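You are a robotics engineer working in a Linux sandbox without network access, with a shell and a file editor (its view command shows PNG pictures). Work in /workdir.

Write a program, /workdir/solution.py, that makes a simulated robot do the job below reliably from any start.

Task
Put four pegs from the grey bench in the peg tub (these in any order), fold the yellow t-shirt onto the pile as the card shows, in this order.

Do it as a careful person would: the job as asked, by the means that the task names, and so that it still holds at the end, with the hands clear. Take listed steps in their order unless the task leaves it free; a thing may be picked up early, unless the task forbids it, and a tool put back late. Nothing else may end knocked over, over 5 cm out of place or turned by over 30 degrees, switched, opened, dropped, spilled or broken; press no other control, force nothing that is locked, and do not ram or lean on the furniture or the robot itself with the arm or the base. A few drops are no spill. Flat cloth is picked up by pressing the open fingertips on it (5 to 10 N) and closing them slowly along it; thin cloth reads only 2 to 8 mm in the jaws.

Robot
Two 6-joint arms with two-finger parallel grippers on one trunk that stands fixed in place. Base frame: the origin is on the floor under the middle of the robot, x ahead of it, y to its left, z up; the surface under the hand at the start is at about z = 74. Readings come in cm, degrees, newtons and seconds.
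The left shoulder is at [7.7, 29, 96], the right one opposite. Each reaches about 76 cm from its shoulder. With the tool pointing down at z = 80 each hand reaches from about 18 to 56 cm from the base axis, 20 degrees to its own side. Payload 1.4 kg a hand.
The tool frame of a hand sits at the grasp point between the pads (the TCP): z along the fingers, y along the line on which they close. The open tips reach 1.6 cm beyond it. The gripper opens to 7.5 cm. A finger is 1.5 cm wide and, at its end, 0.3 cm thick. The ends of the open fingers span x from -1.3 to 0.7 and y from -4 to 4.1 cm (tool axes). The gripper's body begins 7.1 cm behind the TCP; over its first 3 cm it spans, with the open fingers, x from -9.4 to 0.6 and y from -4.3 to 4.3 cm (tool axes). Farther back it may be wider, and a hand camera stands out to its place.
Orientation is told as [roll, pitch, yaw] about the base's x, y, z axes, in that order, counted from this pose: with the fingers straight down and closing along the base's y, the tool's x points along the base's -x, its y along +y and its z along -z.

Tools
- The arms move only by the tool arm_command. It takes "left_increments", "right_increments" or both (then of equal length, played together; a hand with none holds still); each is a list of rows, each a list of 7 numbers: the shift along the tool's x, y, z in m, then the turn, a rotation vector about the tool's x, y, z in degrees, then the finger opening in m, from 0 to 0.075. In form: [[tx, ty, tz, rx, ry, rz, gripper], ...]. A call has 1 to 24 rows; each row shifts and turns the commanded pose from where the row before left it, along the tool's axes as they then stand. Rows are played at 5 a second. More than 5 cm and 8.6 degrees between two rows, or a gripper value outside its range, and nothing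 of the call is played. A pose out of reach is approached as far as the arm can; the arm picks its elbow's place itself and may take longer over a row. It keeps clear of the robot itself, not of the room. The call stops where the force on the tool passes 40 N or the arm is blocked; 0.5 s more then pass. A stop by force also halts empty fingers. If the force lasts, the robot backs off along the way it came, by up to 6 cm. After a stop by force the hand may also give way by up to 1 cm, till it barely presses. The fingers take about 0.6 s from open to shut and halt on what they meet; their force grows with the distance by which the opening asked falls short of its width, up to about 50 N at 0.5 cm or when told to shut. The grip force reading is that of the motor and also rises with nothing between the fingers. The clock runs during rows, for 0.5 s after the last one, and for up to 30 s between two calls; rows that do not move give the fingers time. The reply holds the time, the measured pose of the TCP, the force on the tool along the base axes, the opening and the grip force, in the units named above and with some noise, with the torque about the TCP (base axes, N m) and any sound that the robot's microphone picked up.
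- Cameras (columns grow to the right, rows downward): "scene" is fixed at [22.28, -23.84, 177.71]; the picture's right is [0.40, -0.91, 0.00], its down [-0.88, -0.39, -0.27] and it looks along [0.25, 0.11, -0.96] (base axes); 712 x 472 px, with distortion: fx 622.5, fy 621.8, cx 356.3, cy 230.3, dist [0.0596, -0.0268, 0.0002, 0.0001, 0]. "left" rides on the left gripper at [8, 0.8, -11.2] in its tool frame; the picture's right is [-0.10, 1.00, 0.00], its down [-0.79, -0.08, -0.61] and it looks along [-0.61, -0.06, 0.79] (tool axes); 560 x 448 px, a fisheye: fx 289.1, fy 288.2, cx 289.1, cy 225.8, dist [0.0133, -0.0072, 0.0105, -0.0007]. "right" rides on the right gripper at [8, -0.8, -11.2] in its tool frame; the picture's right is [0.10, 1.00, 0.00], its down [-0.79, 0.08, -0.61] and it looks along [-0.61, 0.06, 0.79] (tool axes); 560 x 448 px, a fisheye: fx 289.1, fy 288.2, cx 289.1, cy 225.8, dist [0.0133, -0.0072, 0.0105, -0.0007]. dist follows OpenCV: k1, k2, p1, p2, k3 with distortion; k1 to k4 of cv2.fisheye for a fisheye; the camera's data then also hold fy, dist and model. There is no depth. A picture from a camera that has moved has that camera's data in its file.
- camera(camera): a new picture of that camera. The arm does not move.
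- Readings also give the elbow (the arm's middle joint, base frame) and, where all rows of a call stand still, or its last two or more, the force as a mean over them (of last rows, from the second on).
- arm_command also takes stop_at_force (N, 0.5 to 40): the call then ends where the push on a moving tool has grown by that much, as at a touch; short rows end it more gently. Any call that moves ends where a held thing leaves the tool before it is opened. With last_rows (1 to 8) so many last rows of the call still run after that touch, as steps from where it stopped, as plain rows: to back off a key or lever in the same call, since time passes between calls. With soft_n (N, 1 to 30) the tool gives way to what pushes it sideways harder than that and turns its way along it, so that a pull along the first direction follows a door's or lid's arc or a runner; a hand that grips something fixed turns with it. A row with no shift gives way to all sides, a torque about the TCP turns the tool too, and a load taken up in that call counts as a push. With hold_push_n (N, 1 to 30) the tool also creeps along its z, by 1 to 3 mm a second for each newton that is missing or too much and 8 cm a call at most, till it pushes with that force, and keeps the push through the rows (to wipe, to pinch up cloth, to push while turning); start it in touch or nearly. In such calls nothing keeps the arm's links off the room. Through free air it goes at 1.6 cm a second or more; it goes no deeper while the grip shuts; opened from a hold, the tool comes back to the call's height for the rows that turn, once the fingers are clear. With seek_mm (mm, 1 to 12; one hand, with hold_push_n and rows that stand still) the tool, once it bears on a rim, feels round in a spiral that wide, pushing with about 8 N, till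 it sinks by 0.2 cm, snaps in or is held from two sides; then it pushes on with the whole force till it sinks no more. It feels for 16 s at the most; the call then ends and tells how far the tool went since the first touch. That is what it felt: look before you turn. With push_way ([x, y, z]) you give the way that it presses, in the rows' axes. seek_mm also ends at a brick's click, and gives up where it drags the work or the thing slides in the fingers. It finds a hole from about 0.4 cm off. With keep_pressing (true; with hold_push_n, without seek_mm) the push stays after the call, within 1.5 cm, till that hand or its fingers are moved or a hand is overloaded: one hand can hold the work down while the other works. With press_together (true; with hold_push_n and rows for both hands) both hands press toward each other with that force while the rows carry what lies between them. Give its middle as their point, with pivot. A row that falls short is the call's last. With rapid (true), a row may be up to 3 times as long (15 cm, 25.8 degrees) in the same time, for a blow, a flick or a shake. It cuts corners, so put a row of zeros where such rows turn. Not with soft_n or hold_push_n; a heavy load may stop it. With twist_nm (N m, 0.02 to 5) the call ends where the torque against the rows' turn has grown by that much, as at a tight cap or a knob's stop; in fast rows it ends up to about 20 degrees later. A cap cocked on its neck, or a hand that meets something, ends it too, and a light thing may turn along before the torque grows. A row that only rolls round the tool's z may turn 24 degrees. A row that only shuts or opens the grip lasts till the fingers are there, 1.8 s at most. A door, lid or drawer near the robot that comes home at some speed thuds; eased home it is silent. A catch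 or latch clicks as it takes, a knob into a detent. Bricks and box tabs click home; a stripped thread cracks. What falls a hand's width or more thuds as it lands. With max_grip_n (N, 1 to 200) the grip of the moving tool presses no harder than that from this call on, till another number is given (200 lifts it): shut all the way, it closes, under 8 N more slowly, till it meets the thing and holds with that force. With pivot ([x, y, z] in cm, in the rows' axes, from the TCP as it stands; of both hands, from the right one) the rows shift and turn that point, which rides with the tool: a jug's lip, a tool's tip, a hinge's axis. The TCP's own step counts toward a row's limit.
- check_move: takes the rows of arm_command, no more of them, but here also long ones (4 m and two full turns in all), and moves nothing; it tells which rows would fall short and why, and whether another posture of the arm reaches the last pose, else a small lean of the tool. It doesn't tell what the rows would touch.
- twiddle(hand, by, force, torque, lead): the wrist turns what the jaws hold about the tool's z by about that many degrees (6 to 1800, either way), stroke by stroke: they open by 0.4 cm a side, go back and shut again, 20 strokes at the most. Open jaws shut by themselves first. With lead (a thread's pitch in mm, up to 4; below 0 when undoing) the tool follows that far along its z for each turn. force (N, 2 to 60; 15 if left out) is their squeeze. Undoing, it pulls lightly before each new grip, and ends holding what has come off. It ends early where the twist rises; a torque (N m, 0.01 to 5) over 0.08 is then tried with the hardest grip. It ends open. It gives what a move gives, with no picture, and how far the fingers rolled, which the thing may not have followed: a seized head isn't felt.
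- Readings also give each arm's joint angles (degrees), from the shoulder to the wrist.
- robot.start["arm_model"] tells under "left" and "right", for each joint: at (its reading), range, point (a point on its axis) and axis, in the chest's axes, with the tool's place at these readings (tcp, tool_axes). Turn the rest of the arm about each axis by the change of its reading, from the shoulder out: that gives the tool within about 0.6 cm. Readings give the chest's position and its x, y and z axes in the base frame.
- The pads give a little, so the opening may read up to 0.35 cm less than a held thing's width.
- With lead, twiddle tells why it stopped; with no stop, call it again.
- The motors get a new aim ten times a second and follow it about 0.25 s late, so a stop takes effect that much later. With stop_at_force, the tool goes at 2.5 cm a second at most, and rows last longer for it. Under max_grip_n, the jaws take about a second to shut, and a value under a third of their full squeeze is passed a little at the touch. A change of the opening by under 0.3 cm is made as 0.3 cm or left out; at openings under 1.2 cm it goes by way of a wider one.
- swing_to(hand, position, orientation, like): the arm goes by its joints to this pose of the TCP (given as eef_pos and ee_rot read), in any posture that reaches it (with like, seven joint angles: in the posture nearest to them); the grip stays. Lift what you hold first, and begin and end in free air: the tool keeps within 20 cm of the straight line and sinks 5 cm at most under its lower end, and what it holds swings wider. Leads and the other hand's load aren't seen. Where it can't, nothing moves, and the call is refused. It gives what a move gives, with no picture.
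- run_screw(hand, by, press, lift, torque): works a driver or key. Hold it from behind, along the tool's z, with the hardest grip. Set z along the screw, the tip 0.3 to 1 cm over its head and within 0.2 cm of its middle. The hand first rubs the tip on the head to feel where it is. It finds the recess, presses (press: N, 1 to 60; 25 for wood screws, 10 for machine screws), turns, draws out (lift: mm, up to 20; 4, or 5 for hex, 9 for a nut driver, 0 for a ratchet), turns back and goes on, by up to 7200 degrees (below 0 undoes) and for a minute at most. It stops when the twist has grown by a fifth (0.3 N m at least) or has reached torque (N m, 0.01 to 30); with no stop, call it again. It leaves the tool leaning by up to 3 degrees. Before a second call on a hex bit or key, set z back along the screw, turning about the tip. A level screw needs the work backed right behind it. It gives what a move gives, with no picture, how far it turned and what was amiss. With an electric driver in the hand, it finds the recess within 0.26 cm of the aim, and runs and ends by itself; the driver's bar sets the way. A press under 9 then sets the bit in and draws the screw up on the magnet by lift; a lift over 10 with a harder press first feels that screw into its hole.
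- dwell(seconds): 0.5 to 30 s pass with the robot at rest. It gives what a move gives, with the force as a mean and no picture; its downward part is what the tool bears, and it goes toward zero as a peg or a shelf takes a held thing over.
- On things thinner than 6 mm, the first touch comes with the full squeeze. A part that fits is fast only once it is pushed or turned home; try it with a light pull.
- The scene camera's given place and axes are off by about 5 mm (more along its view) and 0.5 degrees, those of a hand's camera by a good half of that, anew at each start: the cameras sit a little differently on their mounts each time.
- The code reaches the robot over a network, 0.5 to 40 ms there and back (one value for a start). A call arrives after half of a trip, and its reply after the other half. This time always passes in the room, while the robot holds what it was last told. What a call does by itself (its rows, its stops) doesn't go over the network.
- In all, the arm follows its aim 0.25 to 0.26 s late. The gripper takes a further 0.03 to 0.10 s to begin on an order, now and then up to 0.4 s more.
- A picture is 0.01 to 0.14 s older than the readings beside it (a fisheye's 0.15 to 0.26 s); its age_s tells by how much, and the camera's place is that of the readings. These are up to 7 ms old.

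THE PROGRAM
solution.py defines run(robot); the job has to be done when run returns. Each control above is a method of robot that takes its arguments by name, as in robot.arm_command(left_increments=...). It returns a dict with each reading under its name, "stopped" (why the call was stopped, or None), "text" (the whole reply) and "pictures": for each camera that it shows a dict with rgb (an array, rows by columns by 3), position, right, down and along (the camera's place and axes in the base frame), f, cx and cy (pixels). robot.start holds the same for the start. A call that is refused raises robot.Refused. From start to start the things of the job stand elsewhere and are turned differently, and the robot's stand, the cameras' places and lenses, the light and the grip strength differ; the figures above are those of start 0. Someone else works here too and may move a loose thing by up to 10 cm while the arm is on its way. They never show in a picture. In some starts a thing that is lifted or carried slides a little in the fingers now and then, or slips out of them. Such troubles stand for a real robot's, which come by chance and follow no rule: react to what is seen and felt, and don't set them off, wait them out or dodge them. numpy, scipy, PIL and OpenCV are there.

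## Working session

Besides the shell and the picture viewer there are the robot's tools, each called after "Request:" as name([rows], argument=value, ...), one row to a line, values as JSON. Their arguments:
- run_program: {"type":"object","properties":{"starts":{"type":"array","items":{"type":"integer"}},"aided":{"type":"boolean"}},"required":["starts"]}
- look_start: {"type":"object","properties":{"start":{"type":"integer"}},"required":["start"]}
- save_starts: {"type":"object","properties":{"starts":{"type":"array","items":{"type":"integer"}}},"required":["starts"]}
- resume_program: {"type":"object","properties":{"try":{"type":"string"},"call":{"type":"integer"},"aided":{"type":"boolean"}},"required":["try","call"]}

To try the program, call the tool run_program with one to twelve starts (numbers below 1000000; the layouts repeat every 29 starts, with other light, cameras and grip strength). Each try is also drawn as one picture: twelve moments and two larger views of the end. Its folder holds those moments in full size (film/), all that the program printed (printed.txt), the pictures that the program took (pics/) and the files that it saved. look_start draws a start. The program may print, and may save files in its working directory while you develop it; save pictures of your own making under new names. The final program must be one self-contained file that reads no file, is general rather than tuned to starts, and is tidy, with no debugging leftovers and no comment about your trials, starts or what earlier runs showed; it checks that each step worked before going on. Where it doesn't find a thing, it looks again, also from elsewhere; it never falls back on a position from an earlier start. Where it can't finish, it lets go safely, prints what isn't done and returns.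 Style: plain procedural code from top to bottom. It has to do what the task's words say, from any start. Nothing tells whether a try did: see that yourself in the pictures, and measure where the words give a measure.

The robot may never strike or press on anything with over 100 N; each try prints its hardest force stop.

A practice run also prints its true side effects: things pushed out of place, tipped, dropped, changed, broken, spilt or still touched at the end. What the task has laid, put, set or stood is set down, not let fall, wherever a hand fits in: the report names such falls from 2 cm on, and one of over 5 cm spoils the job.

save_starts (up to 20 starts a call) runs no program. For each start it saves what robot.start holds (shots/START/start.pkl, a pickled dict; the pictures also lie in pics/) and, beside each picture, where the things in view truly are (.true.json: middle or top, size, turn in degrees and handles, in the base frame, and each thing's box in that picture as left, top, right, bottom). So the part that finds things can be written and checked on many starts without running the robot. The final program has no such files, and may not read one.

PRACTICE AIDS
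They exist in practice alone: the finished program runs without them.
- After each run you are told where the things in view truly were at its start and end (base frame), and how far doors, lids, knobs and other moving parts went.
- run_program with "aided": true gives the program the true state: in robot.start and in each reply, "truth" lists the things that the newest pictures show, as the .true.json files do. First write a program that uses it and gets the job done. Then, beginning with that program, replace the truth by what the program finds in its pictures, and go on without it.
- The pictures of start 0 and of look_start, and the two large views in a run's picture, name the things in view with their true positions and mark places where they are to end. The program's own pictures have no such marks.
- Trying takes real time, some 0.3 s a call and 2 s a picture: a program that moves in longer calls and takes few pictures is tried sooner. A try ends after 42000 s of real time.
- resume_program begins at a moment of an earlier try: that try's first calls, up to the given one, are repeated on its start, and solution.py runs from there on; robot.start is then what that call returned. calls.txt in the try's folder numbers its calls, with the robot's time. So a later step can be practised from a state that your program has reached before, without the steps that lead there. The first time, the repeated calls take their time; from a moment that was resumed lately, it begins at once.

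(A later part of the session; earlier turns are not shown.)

```bash
cd /workdir; cat src/e_cloth.py
```

```text
# ---------------------------------------------------------------- handling cloth

def see_shirt(hand=None):
    """Look till the whole shirt has been seen; keep its top view and give its colours."""
    views, target = [], GRID[state["shirt"]].mean(0)
    for attempt in range(7):
        stands = ((108, (0, 0, 0, 50, -50, 0, 0)[attempt], 0), (100, 0, 0))
        views += itertools.islice(views_of(hand or nearest_hand(target), target, stands), 1)
        if not views:
            views = sweep("left", (5, -40)) + sweep("right", (-50, -5, 40))
        colours, quality = mosaic(views, BENCH + 0.4)
        ground = (depth(state["bench"]) > -1.5) | (depth(closed(state["bench"], 15)) > 0) & (state["card"] < 5)
        found = patches(closed(coloured(colours, "yellow") & ground & (quality > 0), 0.4), 60)
        if not found:
            views += sweep("left", (5, -40)) + sweep("right", (-50, -5, 40))
            continue
        unseen = patches(rim_of(found[0], 0, 1.5) & ground & (quality < 0.25), 0.5)
        if not unseen:
            break
        target = GRID[unseen[0]].mean(0)
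    if not found:
        raise Trouble("the shirt is not on the bench")
    printed = (depth(found[0]) > -4) & ground & (colours[..., 2] - colours[..., 0] > 0.3) & (state["obstacles"] > 2)
    state["shirt"] = opened(ndimage.binary_fill_holes(found[0] | closed(printed | found[0], 0.6)), 0.4)
    state["shirt"] = patches(state["shirt"], 0)[0]
    keep(colours)  #dev
    return colours


def corners_of(mask):
    """The convex corners of a mask: their places, the headings that lead into them, and their angles."""
    edge = ndimage.gaussian_filter1d(outline(mask), 1.5, axis=0, mode="wrap")
    before, after = (np.roll(edge, shift, 0) - edge for shift in (10, -10))
    angle = abs(wrap(heading(before) - heading(after)))
    angle[~mask[cell(edge + (before + after) / 2)]] = 180
    sharp = (angle == ndimage.minimum_filter1d(angle, 25, mode="wrap")) & (angle < 140)
    return edge[sharp], heading(before + after)[sharp], angle[sharp]


def plan_pinch(hand, xy, yaw, surface=BENCH, fussy=0.5):
    """Cost and postures (over and on the cloth) of a pinch with level fingertips that closes across about this yaw."""
    turn, lean = choices(np.arange(-180, 180, 7.5), np.arange(-45, 53, 2.5))
    axes = tool(yaw + turn, lean)
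    tcp = at(xy - 1.6 * axes[:, :2, 2], surface + tip_drop(axes, PINCH))
    ways = np.stack([solve(hand, tcp + height * UP, axes) for height in (3.5, -PRESS)], 1)
    cost = fussy * abs(wrap(turn, 180)) + 0.1 * abs(turn) + 0.7 * abs(lean) + 0.5 * np.clip(35 - ways[:, 0, 2], 0, None)
    cost[headroom(hand, ways).min(1) < -0.5] = np.inf
    return cost.min(), ways[cost.argmin()]


def shifted(hand, shift):
    tcp, axes = pose_of(hand, aim_joints(hand))
    return solve(hand, tcp + shift, axes, limited=False)


def pinch(plans, opening=PINCH):
    """Press the open fingertips on the cloth and close them, harder and again where they come up empty."""
    for hand in plans:
        travel(hand, plans[hand][0], opening=opening)
    empty = list(plans)
    for attempt in range(3):
        move({hand: [plans[hand][1]] for hand in empty}, step=2, rest=1)
        for _ in range(3):
            off = {hand: lag(hand)[2] - PRESS - 0.3 * attempt for hand in empty}
            log("press", *[lag(hand) for hand in empty])  #dev
            if max(map(abs, off.values())) < 0.35:
                break
            move({hand: [shifted(hand, UP * np.clip(off[hand], -0.7, 0.7))] for hand in empty}, rest=1)
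        grip(empty, 0)
        log("shut", *[round(width(hand), 2) for hand in plans])  #dev
        empty = [hand for hand in plans if not holds(hand)]
        if not empty:
            return
        move({hand: [plans[hand][0]] for hand in empty}, opening=opening + 0.7 * (attempt + 1))
    raise Trouble("the cloth could not be pinched")


def holds(hand):
    return width(hand) > 0.1 and state["opening"][hand] == 0


def release(hands, opening=PINCH):
    grip(hands, opening, rest=1)
    rise(hands, 6)


def let_go():
    """Lower what the hands hold onto the bench, open them and lift them clear."""
    for hand in HANDS:
        try:
            if holds(hand):
                spots = GRID[::8, ::8][state["free"][::8, ::8] > 8]
                spots = spots[np.argsort(norm(spots - aim_point(hand)[:2]))[:150]]
                ways = postures(hand, at(spots, BENCH + 2.6), bearing(hand, spots))
                ways = ways[gap({hand: ways, OTHER[hand]: aim_joints(OTHER[hand])}) > 0]
                if len(ways):
                    move({hand: ways[:1]}, step=3.5)
                release([hand])
            elif aim_point(hand)[2] < BENCH + 8:
                release([hand], max(width(hand), 2.5))
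        except Trouble:
            continue


def yaw_of(hand):
    """The yaw of a hand, as postures takes it."""
    joints = aim_joints(hand)
    tcp, axes = pose_of(hand, joints)
    facing = bearing(hand, tcp)
    tilt = np.degrees(np.arctan2(axes[:2, 2] @ unit(facing), -axes[2, 2]))
    return heading(axes[:, 1] @ tool(facing, tilt) @ DOWN) + facing - 90


def carry(paths, yaws, step=4.6, rest=0):
    """Take the hands along these lists of points, in step, turning them evenly to these yaws."""
    ways = {}
    for hand, path in paths.items():
        facing = bearing(hand, path)
        first = wrap(yaw_of(hand) - bearing(hand, aim_point(hand)))
        rolls = np.linspace(first, np.clip(wrap(yaws[hand] - facing[-1]), -105, 105), len(path) + 1)[1:]
        ways[hand] = postures(hand, path, facing + rolls)
        for share, margin in ((1, -0.7), (0.5, -0.7), (0, -0.7), (0, -2)):
            others = postures(hand, path, facing + rolls * share, margin)
            ways[hand] = np.where(np.isnan(ways[hand]), others, ways[hand])
    both = {hand: ways.get(hand, aim_joints(hand)) for hand in HANDS}
    if gap(both).min() < -1:
        log("carry", gap(both), *[np.c_[paths[h], ways[h]] for h in paths])  #dev
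        raise Trouble("the hands cannot take the cloth that way")
    move(ways, step=step, rest=rest)
    if not all(map(holds, paths)):
        raise Trouble("the cloth slipped")


def strain(hand, points):
    """How hard it is for a hand to work at these places on the bench: zero where it is easy."""
    far = norm(points - BASE[hand][:2])
    near_robot = np.clip(25 - points[..., 0], 0, None) * (abs(points[..., 1]) < 60)
    return 0.1 * np.clip(far - 56, 0, None) ** 2 + 3 * np.clip(far - 67, 0, None) + 0.3 * near_robot ** 2


def short_of(room, margin):
    return np.clip(margin - room, 0, None)


def sampled(headings, count=6000):
    """Places on the bench, spread evenly, each with one of these headings."""
    draw = np.random.default_rng(0)
    places = GRID[(state["free_of_tub"] > 1) & (norm(GRID) < 85)]
    return places[draw.integers(len(places), size=count)], draw.choice(headings, count)


def lay_path(end, trail, run, height):
    """Points from this high and this far toward the trailing heading down to the end of a lay."""
    shares = np.linspace(1, 0, 7)
    return at(end[..., None, :] + (run * unit(trail))[..., None, :] * shares[:, None], BENCH + 2.3 + height * shares)


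def best_lay(paths, cost):
    """Of the lays with these paths for the hands, the index of the cheapest that the arms can follow."""
    order = np.argsort(cost)
    for some in np.array_split(order[:1200], 8):
        ways = {hand: postures(hand, paths[hand][some], bearing(hand, paths[hand][some])) for hand in paths}
        able = np.all([~np.isnan(way).any((1, 2)) for way in ways.values()], 0)
        if len(ways) == 2:
            able &= gap(ways).min(1) > 2
        if able.any():
            return some[able.argmax()]
    raise Trouble("there is no room to lay the shirt out")


def hold_points(middles, trail, span):
    """Where the left and the right hand are, this far apart across the trailing heading, round these middles."""
    across = at(unit(90 + wrap(trail, 180)), 0)[..., None, :] * span / 2
    return {"left": middles + across, "right": middles - across}


def lift_to(points, yaws):
    """Lift the cloth, upward first and then over, till the hands are at these points."""
    shares = np.linspace(0, 1, 7)[1:, None] ** vec(1.6, 1.6, 0.9)
    carry({hand: aim_point(hand) + (points[hand] - aim_point(hand)) * shares for hand in points}, yaws)


def stretch():
    """Draw the hands apart till the cloth between them is taut; give the span that it has."""
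    for _ in range(16):
        across = aim_point("left") - aim_point("right")
        way = across / norm(across)
        held_back = (lag("right") - lag("left")) @ way
        log("span", norm(across), held_back)  #dev
        if held_back > 1.7 or norm(across) > 56:
            break
        carry({hand: (aim_point(hand) + way * side)[None] for hand, side in zip(HANDS, (1.5, -1.5))},
              {hand: yaw_of(hand) for hand in HANDS}, rest=1)
    return norm(across) - held_back - 0.5


# ---------------------------------------------------------------- spreading the shirt

def lay_by_one(corner, inward):
    """Hang the shirt from one corner and lay it down as a strip that both hands can reach."""
    spot = corner + 2.5 * unit(inward)
    park("left")
    plans = {hand: plan_pinch(hand, spot, inward, fussy=0.2) for hand in HANDS}
    hand = min(HANDS, key=lambda hand: plans[hand][0])
    if np.isinf(plans[hand][0]):
        log("corner", spot, state["card"][cell(spot)])  #dev
        raise Trouble("that corner is out of reach")
    end, trail = sampled(np.arange(-180, 180, 5.0))
    strip = placed(np.stack(choices(np.linspace(0, 48, 7), (-5, 5)), 1), end, trail)
    tips = strip[:, 0], strip[:, -1]
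    cost = short_of(state["free"][cell(strip)], 5).sum(1) + 0.03 * abs(wrap(trail - 90, 180))
    cost += np.minimum(strain("left", tips[0]) + strain("right", tips[1]), strain("right", tips[0]) + strain("left", tips[1]))
    cost -= 0.05 * np.minimum(state["free"][cell(strip)].min(1), 15)
    paths = lay_path(end, trail, 52, 53)
    best = best_lay({hand: paths}, cost)
    log("lay one", hand, spot, end[best], trail[best], cost[best])  #dev
    park(OTHER[hand])
    pinch({hand: plans[hand][1]})
    lift_to({hand: paths[best, 0]}, {hand: bearing(hand, paths[best, 0])})
    carry({hand: paths[best, 1:]}, {hand: bearing(hand, end[best])})
    release([hand])
    state["shirt"] = norm(GRID - strip[best].mean(0)) < 5
    return end[best][None]


def plan_lay(span):
    """Paths for both hands that lay out what hangs between them, with all of it left within reach."""
    end, trail = sampled(np.r_[-60:61:5.0, 120:241:5.0])
    sheet = np.stack(choices(np.linspace(0, 35, 5), np.linspace(-1, 1, 5)), 1)
    sheet[:, 1] *= np.interp(sheet[:, 0], (0, 35), (span / 2 + 2, 17))
    sheet = placed(sheet, end, trail)
    cost = short_of(state["free"][cell(sheet)], 3.5).sum(1) + 0.02 * abs(wrap(trail, 180))
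    for middles, width_there in ((end, span), (end + 33 * unit(trail), 24)):
        for hand, points in hold_points(at(middles, 0)[:, None], trail, width_there).items():
            cost += strain(hand, points[:, 0, :2])
    paths = hold_points(lay_path(end, trail, 38, 39), trail, span)
    best = best_lay(paths, cost)
    log("lay two", span, end[best], trail[best], cost[best])  #dev
    return {hand: paths[hand][best] for hand in HANDS}, trail[best]


def plan_pair(spots, yaws):
    """Pinches for the left and the right hand at these two places, in that order; None if they cannot be made."""
    plans = {hand: plan_pinch(hand, spot, yaw, fussy=0.3) for hand, spot, yaw in zip(HANDS, spots, yaws)}
    ways = {hand: plans[hand][1] for hand in HANDS}
    if all(np.isfinite(plan[0]) for plan in plans.values()) and gap(ways).min() > 1:
        return ways


def lay_by_two(plans, span):
    """Hang the shirt from two pinches about this far apart, draw it taut and lay it out; give where they were let go."""
    paths, trail = plan_lay(max(span, 40))
    hang = hold_points((paths["left"][:1] + paths["right"][:1]) / 2, trail, span - 3)
    pinch(plans)
    yaws = dict.fromkeys(HANDS, wrap(trail, 180))
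    lift_to({hand: hang[hand][0] for hand in HANDS}, yaws)
    paths, trail = plan_lay(stretch())
    carry(paths, dict.fromkeys(HANDS, wrap(trail, 180)))
    release(HANDS)
    ends = np.array([paths[hand][-1, :2] for hand in HANDS])
    state["shirt"] = norm(GRID - ends.mean(0) - 15 * unit(trail)) < 5
    return ends


def plan_spread():
    """Where to spread the shirt for folding: the middle of its hem and the heading of its collar."""
    hem, collar = sampled(np.arange(110, 251, 2.5), 30000)
    body = placed(np.stack(choices(np.linspace(0, 36, 5), (-15.5, 0, 15.5)), 1), hem, collar)
    sleeves = placed(np.array([[27, 20], [35, 23], [27, -20], [35, -23]]), hem, collar)
    neck = placed(np.array([[LENGTH, 9], [LENGTH, -9]]), hem, collar)
    cost = 3 * short_of(state["free_of_tub"][cell(np.concatenate([body, sleeves], 1))], 2).sum(1)
    cost += 0.6 * short_of(state["free_of_tub"][cell(neck)], 1.5).sum(1) + 0.02 * abs(collar - 180)
    cost += 0.3 * short_of(state["obstacles"][cell(np.concatenate([body, sleeves], 1))], 6).sum(1)
    work = np.concatenate([sleeves, placed(np.array([[2, 0], [2, 13], [2, -13], [40, 0]]), hem, collar)], 1)
    cost += 0.5 * np.minimum(strain("left", work), strain("right", work)).sum(1)
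    paths = hold_points(lay_path(hem + 1.5 * unit(collar), collar, LENGTH, LENGTH), collar, HEM_SPAN)
    cost += sum(0.3 * strain(hand, paths[hand][:, -1, :2]) + 3 * short_of(paths[hand][:, 0, 0], 19) for hand in HANDS)
    best = best_lay(paths, cost)
    log("spread at", hem[best], collar[best], cost[best])  #dev
    return hem[best], collar[best]


def find_hem():
    """The two corners of the hem and the heading from it toward the collar, if the hem lies open."""
    places, _, _ = corners_of(state["shirt"])
    inside = depth(state["shirt"])
    best = 0, None
    for first, second in itertools.permutations(places, 2):
        span, middle, collar = norm(second - first), (first + second) / 2, heading(second - first) + 90
        if BREADTH - 4.5 < span < BREADTH + 3:
            edge = np.stack(choices(0, np.linspace(-0.5, 0.5, 13) * span), 1)
            sides = [np.stack(choices(np.arange(2, 15, 2), side * span / 2), 1) for side in (-1, 1)]
            edge, *sides = (abs(inside[cell(placed(line, middle, collar))]) for line in (edge, *sides))
            filled = inside[cell(middle + 9 * unit(collar))] > 6
            score = 4 - edge.max() - min(side.mean() for side in sides) - 0.4 * max(side.mean() for side in sides)
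            if filled and score > best[0]:
                best = score, (np.array([first, second]), collar)
    log("hem", best[0])  #dev
    return best[1]


def shows_print(colours, middle, collar):
    """Whether the print shows on the chest of a shirt with its hem here."""
    along, across = ((GRID - middle) @ unit(collar + turn) for turn in (0, 90))
    chest = (along > 15) & (along < 30) & (abs(across) < 8) & (depth(state["shirt"]) > 0.3)
    return (chest & (colours[..., 2] > colours[..., 0])).sum() * CELL ** 2 > 4


def hem_spots(corners, collar):
    along = (corners[::-1] - corners) / norm(corners[1] - corners[0])
    return corners + along * (PINCH / 2 + 0.8) + 1.5 * unit(collar)


def turn_hem(plans):
    """Lay the hem down pointing away from the robot, so that the hands can change corners; give the new pinches."""
    end, trail = sampled(np.r_[70:91:5.0, -90:-69:5.0])
    sheet = placed(np.stack(choices(np.linspace(-2, 26, 5), (-16, 0, 16)), 1), end, trail)
    across = at(unit(trail + 90), 0)[:, None] * HEM_SPAN / 2 * np.random.default_rng(1).choice((-1, 1), (len(end), 1, 1))
    middles = lay_path(end, trail, 22, LENGTH)
    paths = {"left": middles + across, "right": middles - across}
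    cost = short_of(state["free"][cell(sheet)], 3).sum(1) + 0.2 * abs(across[:, 0, 1])
    cost += sum(strain(hand, path[:, -1, :2]) for hand in HANDS for path in paths.values())
    best = best_lay(paths, cost)
    log("turn hem", end[best], trail[best], across[best, 0], cost[best])  #dev
    pinch(plans)
    turn = wrap(heading(across[best, 0]) - 90)
    lift_to({hand: paths[hand][best, 0] for hand in HANDS}, dict.fromkeys(HANDS, turn))
    carry({hand: paths[hand][best, 1:] for hand in HANDS}, dict.fromkeys(HANDS, turn))
    release(HANDS)
    state["shirt"] = norm(GRID - end[best] - 5 * unit(trail[best])) < 5
    see_shirt()
    places = corners_of(state["shirt"])[0]
    corners = np.array([places[norm(places - end[best] - side * across[best, 0, :2] * 1.3).argmin()] for side in (-1, 1)])
    return plan_pair(hem_spots(corners, trail[best]), (-turn, -turn))


def lay_by_hem(corners, collar, face_up):
    """Take the shirt by the corners of its hem and spread it face down at the place for folding."""
    corners = corners if face_up else corners[::-1]
    turn = wrap(heading(corners[0] - corners[1]) - 90)
    log("by hem", face_up, turn)  #dev
    plans = plan_pair(hem_spots(corners, collar), (turn, turn)) if abs(turn) < 100 else None
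    if plans is None:
        plans = plan_pair(hem_spots(corners[::-1], collar), (turn + 180, turn + 180))
        plans = plans and turn_hem(plans)
    if plans is None:
        raise Trouble("the hem's corners are out of reach")
    hem, collar = state["spread"]
    middles = lay_path(hem + 1.5 * unit(collar), collar, LENGTH, LENGTH)
    yaws = dict.fromkeys(HANDS, collar - 180)
    pinch(plans)
    lift_to({hand: path[0] for hand, path in hold_points(middles, collar, HEM_SPAN - 5).items()}, yaws)
    span = stretch()
    carry(hold_points(middles, collar, span), yaws, step=3.5)
    release(HANDS)
    state["shirt"] = norm(GRID - hem - 20 * unit(collar)) < 5


def next_pair(held, clean):
    """Pinches at the two corners that should open the shirt further, their span, and which of them is a new one."""
    places, inward, _ = corners_of(state["shirt"])
    pairs = []
    for new, old in itertools.permutations(range(len(places)), 2):
        span = norm(places[new] - places[old])
        kept = norm(held - places[old])
        if len(held) == 2:
            score = abs((places[new] - held[0]) @ unit(heading(held[1] - held[0]) + 90)) + 0.2 * span
            score -= 2 * (kept - 4 * clean).clip(-4, None).min()
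        else:
            score = span
        if span > 15:
            pairs.append((score, new, old, span))
    for _, new, old, span in sorted(pairs, reverse=True)[:6]:
        order = sorted((new, old), key=lambda k: -places[k, 1])
        plans = plan_pair(places[order] + 2.3 * unit(inward[order]), inward[order])
        if plans:
            was_clean = clean[norm(held - places[old]).argmin()]
            return plans, span - 4, np.array([len(held) - 1.0 or 0.5 if k == new else was_clean for k in order])


def spread_shirt():
    """Open the shirt, corner by corner, till it lies flat and face down."""
    held, clean = None, None
    state["heap"] = 0
    map_things()
    for attempt in range(12):
        colours = see_shirt()
        hem = find_hem()
        try:
            if hem:
                lay_by_hem(*hem, shows_print(colours, hem[0].mean(0), hem[1]))
                colours = see_shirt()
                hem = find_hem()
                if hem and not shows_print(colours, hem[0].mean(0), hem[1]):
                    return
                held = None
                continue
            pair = None if held is None else next_pair(held, clean)
            if pair:
                held, clean = lay_by_two(*pair[:2]), pair[2]
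            else:
                places, inward, angles = corners_of(state["shirt"])
                awkward = np.minimum(strain("left", places), strain("right", places))
                k = (angles + 5 * awkward + 60 * np.random.default_rng(attempt).random(len(angles)) * (attempt > 0)).argmin()
                held, clean = lay_by_one(places[k], inward[k]), np.zeros(1)
        except Trouble as trouble:
            log("trouble", trouble)  #dev
            held = None
            let_go()
    raise Trouble("the shirt could not be spread")
```

```bash
cd /workdir; cat src/b_sight.py src/c_bench.py
```

```text
# ---------------------------------------------------------------- seeing

def frame_of(picture):
    return np.stack([picture["right"], picture["down"], picture["along"]], 1)


def snapshot(hand):
    """A picture from a hand, taken again while it still creeps, with the motor angles at which it was taken."""
    place, frame = state["mount"][hand]
    for _ in range(4):
        reply = state["robot"].camera(camera=hand)
        state["truth"] = reply.get("truth")  #dev
        picture = reply["pictures"][hand]
        axes = frame_of(picture) @ frame.T
        tcp = picture["position"] - axes @ place
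        state["reply"] = state["robot"].dwell(seconds=0.5)
        state.setdefault("views", []).append(None)  #dev
        state.setdefault("creep", []).append(round(norm(read_pose(hand)[0] - tcp), 2))  #dev
        if norm(read_pose(hand)[0] - tcp) < 0.06:
            break
    motors = solve(hand, tcp, axes, limited=False)
    hidden = SHUT_FINGERS if width(hand) < 1.2 else OPEN_FINGERS
    view = dict(picture, hand=hand, motors=motors, hidden=hidden, other=read_joints(OTHER[hand]))
    state["views"][-1] = dict(view, rgb=None, truth=state["truth"])  #dev
    return view


def lens(view):
    """Where the camera truly was, and its axes."""
    hand = view["hand"]
    tcp, axes = pose_of(hand, view["motors"] + state["offsets"][hand])
    place, frame = state["mount"][hand]
    return tcp + axes @ place, axes @ frame @ turned(state["skew"][hand])


def pixels(view, points):
    place, frame = lens(view)
    local = (points - place) @ frame
    side = norm(local[..., :2]) + 1e-9
    angle = np.minimum(np.arctan2(side, local[..., 2]), 1.3)
    spread = angle * np.polyval([*view["dist"][::-1], 1], angle ** 2)
    return local[..., :2] * (spread / side)[..., None] * (view["f"], view["fy"]) + (view["cx"], view["cy"])


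def clear_field(view):
    """The part of a picture that shows the room and not the robot."""
    clear = np.zeros(view["rgb"].shape[:2], np.uint8)
    cv2.circle(clear, (int(view["cx"]), int(view["cy"])), int(view["f"] * 1.04), 1, -1)
    cv2.fillPoly(clear, [view["hidden"]], 0)
    middles = balls(OTHER[view["hand"]], view["other"])
    for pixel, size in zip(pixels(view, middles), (BALL_RADII + 3) / norm(middles - lens(view)[0])):
        cv2.circle(clear, tuple(pixel.astype(int).tolist()), int(min(size, 1) * view["f"]), 0, -1)
    return cv2.erode(clear, np.ones((5, 5)), borderValue=0)


def is_grey(colours):
    red, green, blue = np.moveaxis(colours, -1, 0)
    return (abs(red - blue) < 0.11) & (abs(red - green) < 0.075)


def top_view(view, z):
    """A picture laid on the grid at this height, and how well each cell is seen.

    The colours are logarithms, with the bench at zero. Highlights are stretched, as the camera clips them.
    """
    place = lens(view)[0]
    points = at(GRID, z)
    where = pixels(view, points).astype(np.float32)
    colours = cv2.remap(view["rgb"].astype(np.float32), where, None, cv2.INTER_LINEAR)
    colours = np.log(colours + 8 * np.maximum(colours - 244, 0) + 4)
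    colours = cv2.GaussianBlur(colours, (0, 0), 0.6) - state["tint"][view["hand"]]
    over_plate = place + (points - place) * (place[2] - 92) / (place[2] - z)
    seen = (cv2.remap(clear_field(view), where, None, cv2.INTER_NEAREST) > 0) & ~on_plate(over_plate, 1)
    distance = norm(points - place)
    quality = seen * (place[2] - z) / distance * (30 / np.maximum(distance, 30)) ** 2
    grey = colours[is_grey(colours) & (quality > 0.15), 1]
    return colours - (np.percentile(grey, 40) if len(grey) else np.log(130)), quality


def mosaic(views, z):
    """One top view made of the best parts of several pictures."""
    colours, quality = top_view(views[0], z)
    for view in views[1:]:
        more, better = top_view(view, z)
        colours = np.where((better > quality)[..., None], more, colours)
        quality = np.maximum(quality, better)
    return colours, quality


def coloured(colours, name):
    red, green, blue = np.moveaxis(colours, -1, 0)
    if name == "red":
        return (red - green > 0.7) & (red - blue > 0.7)
    if name == "yellow":
        return (green - blue > 0.5) & (red > green) & (red - green < 0.6)
    if name == "green":
        return (green - red > 0.25) & (green > blue - 0.05)
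    if name == "wood":
        return (red - blue > 0.26) & (red - green < 0.5) & (red > -0.7)
    return is_grey(colours) & (abs(green) < 0.3)


def outline(mask):
    contours = cv2.findContours(mask.astype(np.uint8), cv2.RETR_EXTERNAL, cv2.CHAIN_APPROX_NONE)[0]
    columns, rows = max(contours, key=len)[:, 0].T
    return GRID[rows, columns]


def box_of(mask):
    """Middle, heading of the long side, length and breadth of the smallest rectangle round a mask."""
    middle, sides, angle = cv2.minAreaRect(outline(mask).astype(np.float32))
    return vec(*middle), angle + 90 * (sides[1] > sides[0]), max(sides) + CELL, min(sides) + CELL


def rim_of(mask, near=0.5, far=2.0):
    """The cells just round a mask."""
    return depth(mask).clip(-far, -near) == depth(mask)


def whole(mask, quality):
    return quality[rim_of(mask, 0, 0.6)].min() > 0.05


def find_tub(view):
    """The middle of the red tub, if this picture shows all of it."""
    colours, quality = top_view(view, BENCH + TUB_HEIGHT / 2)
    for patch in patches(closed(coloured(colours, "red") & (quality > 0), 1), 60)[:1]:
        middle, _, length, breadth = box_of(patch)
        if 9 < breadth < 14 and length < 20 and whole(patch, quality):
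            return middle


def find_sail(view, z=PILE_SEEN):
    """The top shirt of the pile and the middle of the white sail printed on it, if this picture shows the sail."""
    colours, quality = top_view(view, z)
    for patch in patches(coloured(colours, "green") & (quality > 0), 120):
        top = opened(ndimage.binary_fill_holes(closed(patch, 2.5)), 1)
        sail = (depth(top) > 0.5) & (colours[..., 0] > 0.1) & (abs(colours[..., 0] - colours[..., 2]) < 0.2)
        if top.sum() * CELL ** 2 < 600 and 18 < sail.sum() * CELL ** 2 < 65 and whole(closed(sail, 1), quality):
            return top, GRID[sail].mean(0)


def find_pegs(view):
    """Middle and heading of each peg that lies by itself on the bench in this picture."""
    colours, quality = top_view(view, PEG_SEEN)
    pegs = []
    cloth = depth(opened(coloured(colours, "yellow"), 1.2)) > -0.5
    for patch in patches(closed(coloured(colours, "wood") & ~cloth & (quality > 0), 0.4), 6):
        if patch.sum() * CELL ** 2 > 26:
            continue
        points = GRID[patch]
        spreads, ways = np.linalg.eigh(np.cov(points.T))
        breadth, length = np.sqrt(12 * spreads)
        if 6.3 < length < 9.5 and breadth < 3.3 and whole(patch, quality):
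            if (is_grey(colours) | cloth)[rim_of(patch)].mean() > 0.55:
                pegs.append((points.mean(0), heading(ways[:, 1])))
    return pegs


def viewpoint(hand, target, height, roll=0.0, least_tilt=0.0):
    """A posture with the TCP at this height whose camera has the target in its clear field."""
    facing = bearing(hand, target)
    axes = tool(facing + roll, np.arange(least_tilt, 71, 5.0), facing)
    sight, place = axes @ vec(-0.2, 0, 0.98), axes @ state["mount"][hand][0]
    joints = solve(hand, at(target, BENCH) - sight * (BENCH - height - place[:, 2:]) / sight[:, 2:] - place, axes)
    joints = joints[leeway(hand, joints) > 2]
    return joints[0] if len(joints) else None


def look_from(hand, joints):
    travel(hand, joints, opening=0, rest=2)
    return snapshot(hand)


# ---------------------------------------------------------------- getting to know the bench and the arms

def learn_tint(views):
    """Take the bench round the tub and the shirt for grey."""
    found = []
    for view in views:
        colours, quality = top_view(view, BENCH)
        for patch in patches((coloured(colours, "red") | coloured(colours, "yellow")) & (quality > 0.12), 50):
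            found.append(np.median(colours[rim_of(patch, 2, 8) & (quality > 0)], 0))
    if found:
        tint = np.median(found, 0)
        state["tint"][views[0]["hand"]] += tint - tint[1]
    return bool(found)


def sight_lines(views):
    """Match the pegs, the tub and the sail between pictures: their places, and each picture's rays to them."""
    sightings = []
    for view in views:
        tub, sail = find_tub(view), find_sail(view)
        points = [at(middle, PEG_SEEN) for middle, _ in find_pegs(view)]
        points += [] if tub is None else [at(tub, BENCH + TUB_HEIGHT / 2)]
        sightings.append((view, np.reshape(points, (-1, 3)), None if sail is None else at(sail[1], PILE_SEEN)))
    sails = [sail for _, _, sail in sightings if sail is not None]
    counts = np.array([len(points) for _, points, _ in sightings])
    if (counts > 1).sum() < 4 or not sails:
        raise Trouble("the pegs, the tub and the pile were not seen well enough")
    marks = sightings[np.where(counts > 5, 0, counts).argmax()][1]
    lines = []
    for view, points, sail in sightings:
        matches = [] if sail is None else [(sail, len(marks))]
        if len(points) > 1:
            shifts = (marks[:, None] - points).reshape(-1, 3) * (1, 1, 0)
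            misses = norm((marks[:, None] - points - shifts[:, None, None]) * (1, 1, 9))
            misses = misses[(misses.min(1).clip(0, 3).sum(1) + 0.1 * norm(shifts)).argmin()]
            matches += [(point, miss.argmin()) for point, miss in zip(points, misses.T) if miss.min() < 2.5]
        if matches:
            place, frame = lens(view)
            lines.append((view, (np.array([m[0] for m in matches]) - place) @ frame, [m[1] for m in matches]))
    return np.vstack([marks, np.median(sails, 0)]), lines


def calibrate(views):
    """Find the errors of the joints and cameras that make all pictures agree; give the sail's place."""
    marks, lines = sight_lines(views)
    blur = np.where(marks[:, 2] == BENCH + TUB_HEIGHT / 2, 0.024, 0.008)
    usual = np.r_[0, TUCKED]

    def misfit(guess):
        for hand, errors in zip(HANDS, guess[:18].reshape(2, 9)):
            state["offsets"][hand], state["skew"][hand] = errors[:6].copy(), errors[6:].copy()
        places = guess[18:].reshape(-1, 3)
        misses = [guess[:18] / np.tile([2.5] * 6 + [0.5, 0.2, 0.2], 2),
                  (places - marks)[:, 2] / np.where(marks[:, 2] == PEG_SEEN, 0.02, 0.5)]
        misses += [(pose_of(hand, usual + state["offsets"][hand])[0] - pose_of(hand, usual)[0]) / 0.7 for hand in HANDS]
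        for view, rays, which in lines:
            place, frame = lens(view)
            rays = rays @ frame.T
            miss = place + rays * (places[which, 2:] - place[2]) / rays[:, 2:] - places[which]
            miss = miss[:, :2] / (blur[which] * norm(rays) ** 2 / -rays[:, 2])[:, None]
            misses.append((miss / (1 + norm(miss)[:, None] ** 2 / 6) ** 0.4).ravel())
        return np.concatenate(misses)

    fit = optimize.least_squares(misfit, np.r_[np.zeros(18), marks.ravel()], max_nfev=40)
    log("calibrated", len(lines), np.median(abs(misfit(fit.x))), fit.x[:18], fit.x[-3:])  #dev
    misfit(fit.x)
    return fit.x[-3:]


def learn_bench(views):
    """Map where the bench is, and how high the card stands on it."""
    colours, quality = mosaic(views, BENCH)
    bare = (coloured(colours, "bench") | coloured(colours, "yellow")) & (quality > 0.02)
    bare = patches(closed(opened(closed(bare, 0.3), 1.5), 3), 1000)
    if not bare:
        raise Trouble("the bench was not made out")
    state["card"] = np.zeros(GRID_X.shape)
    printed = is_grey(colours) & (abs(colours[..., 1]) > 0.3) & (quality > 0.02) & (norm(GRID) > 45)
    for card in patches(closed(opened(closed(printed, 2.5), 3), 8), 300)[:1]:
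        points = GRID[card]
        inward = unit(heading(points.mean(0)) + np.arange(-20, 46))
        behind = points @ inward.T
        front = np.percentile(behind, 0.3, axis=0)
        foot = (behind < front + 2).sum(0).argmax()
        behind = GRID @ inward[foot] - front[foot] + 1
        state["card"] = np.clip(CARD_SLOPE * behind, 0, 28) * (depth(card) > -2.5)
    state["bench"] = ndimage.binary_fill_holes(bare[0]) & (state["card"] == 0)


def find_pile(view):
    """Middle and collar's heading, length and breadth of the pile's top shirt, if this picture shows its full size."""
    found = find_sail(view, state["pile_top"])
    if found:
        middle, angle, length, breadth = box_of(found[0])
        log("pile", middle, angle, length, breadth)  #dev
        if 20.3 < length < 23.5 and 16.8 < breadth < 19.5:
            return np.r_[middle, wrap(angle + 180 * ((found[1] - middle) @ unit(angle) > 0)), length, breadth]


def map_things():
    """Bring the maps of heights and of the bench's free places up to date."""
    middle, (angle, length, breadth) = state["pile"][:2], state["pile"][2:]
    along, across = (abs((GRID - middle) @ unit(angle + turn)) for turn in (0, 90))
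    pile = (along < length / 2 + 1) & (across < breadth / 2 + 1)
    tub = norm(GRID - state["tub"]) < TUB_RADIUS + 0.5
    set_heights(BENCH + np.max([state["card"], pile * (state["pile_top"] - BENCH), tub * TUB_HEIGHT,
                                state["shirt"] * state["heap"]], 0))
    state["free_of_tub"] = depth(state["bench"] & ~pile)
    state["free"] = depth(state["bench"] & ~pile & ~tub)
    state["obstacles"] = -depth(pile | (state["card"] > 0))


def sweep(hand, facings):
    """Pictures of the bench from a near and a far place in each of these directions."""
    park(OTHER[hand])
    stands = [solve(hand, at(BASE[hand][:2] + far * unit(facing), z), tool(facing, tilt))
              for facing in facings for far, z, tilt in ((25, 103, 6), (46, 101, 20))]
    return [look_from(hand, joints) for joints in stands if leeway(hand, joints) > 0]


def views_of(hand, target, stands):
    """Pictures of a place, taken one at a time from each (height, roll, tilt) that the hand can take."""
    park(OTHER[hand])
    for stand in stands:
        joints = viewpoint(hand, target, *stand)
        if joints is not None:
            yield look_from(hand, joints)


def nearest_hand(xy):
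    return min(HANDS, key=lambda hand: norm(xy - BASE[hand][:2]))


def seek(hand, find, place, what):
    """Look at a place, from elsewhere if need be, till this finder sees its thing."""
    for view in views_of(hand, place, ((96, 0, 0), (104, 0, 0), (98, 50, 0), (98, -50, 0), (112, 0, 20))):
        found = find(view)
        if found is not None:
            return found
    raise Trouble(f"{what} was not found")


def sails_in(views):
    return [found[1] for found in map(find_sail, views) if found]


def get_to_know():
    """Survey the bench, calibrate the arms, find the tub, the pile and the shirt; give the pictures taken."""
    views = []
    for hand, facings, more in (("right", (-50, -5, 40), (70,)), ("left", (5, -40), (45, -70))):
        seen = sweep(hand, facings)
        if not learn_tint(seen):
            seen += sweep(hand, more)
            if not learn_tint(seen):
                raise Trouble("the bench was not found")
        views += seen
    sails = sails_in(views)
    if not sails or min(sail[0] for sail in sails) < 25:
        views += sweep("right", (-90,))
        sails = sails_in(views)
    pegs = [middle for view in views for middle, _ in find_pegs(view)]
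    if not sails or not pegs:
        raise Trouble("the pile and the pegs were not both found")

    stands = ((100, 0, 0), (90, 70, 0), (100, 50, 15), (108, 0, 30), (100, -50, 15), (90, -70, 0), (88, 0, 20))
    close = [view for hand in HANDS for view in views_of(hand, np.median(pegs, 0), stands)]
    over_pile = list(views_of(nearest_hand(sails[0]), np.median(sails, 0), stands))
    sail = calibrate(views + close + over_pile)
    learn_bench(views)

    colours, quality = mosaic(views, BENCH + 2)
    near_bench = (depth(closed(state["bench"], 12)) > 0) & (state["card"] == 0) & (quality > 0.05)
    tub, shirt = (patches(coloured(colours, name) & near_bench, 50) for name in ("red", "yellow"))
    if not tub or not shirt:
        raise Trouble("the tub and the shirt were not both found")
    place = GRID[tub[0]].mean(0)
    state["bench"] |= (depth(tub[0]) > -4) & (state["card"] == 0)
    state.update(shirt=shirt[0], heap=6, pile_top=sail[2])
    piles = [pile for pile in map(find_pile, over_pile) if pile is not None]
    state["pile"] = np.median(piles, 0) if piles else seek(nearest_hand(sail[:2]), find_pile, sail[:2], "the pile")
    state["tub"] = seek(nearest_hand(place), find_tub, place, "the tub")
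    map_things()
    return views + close
```

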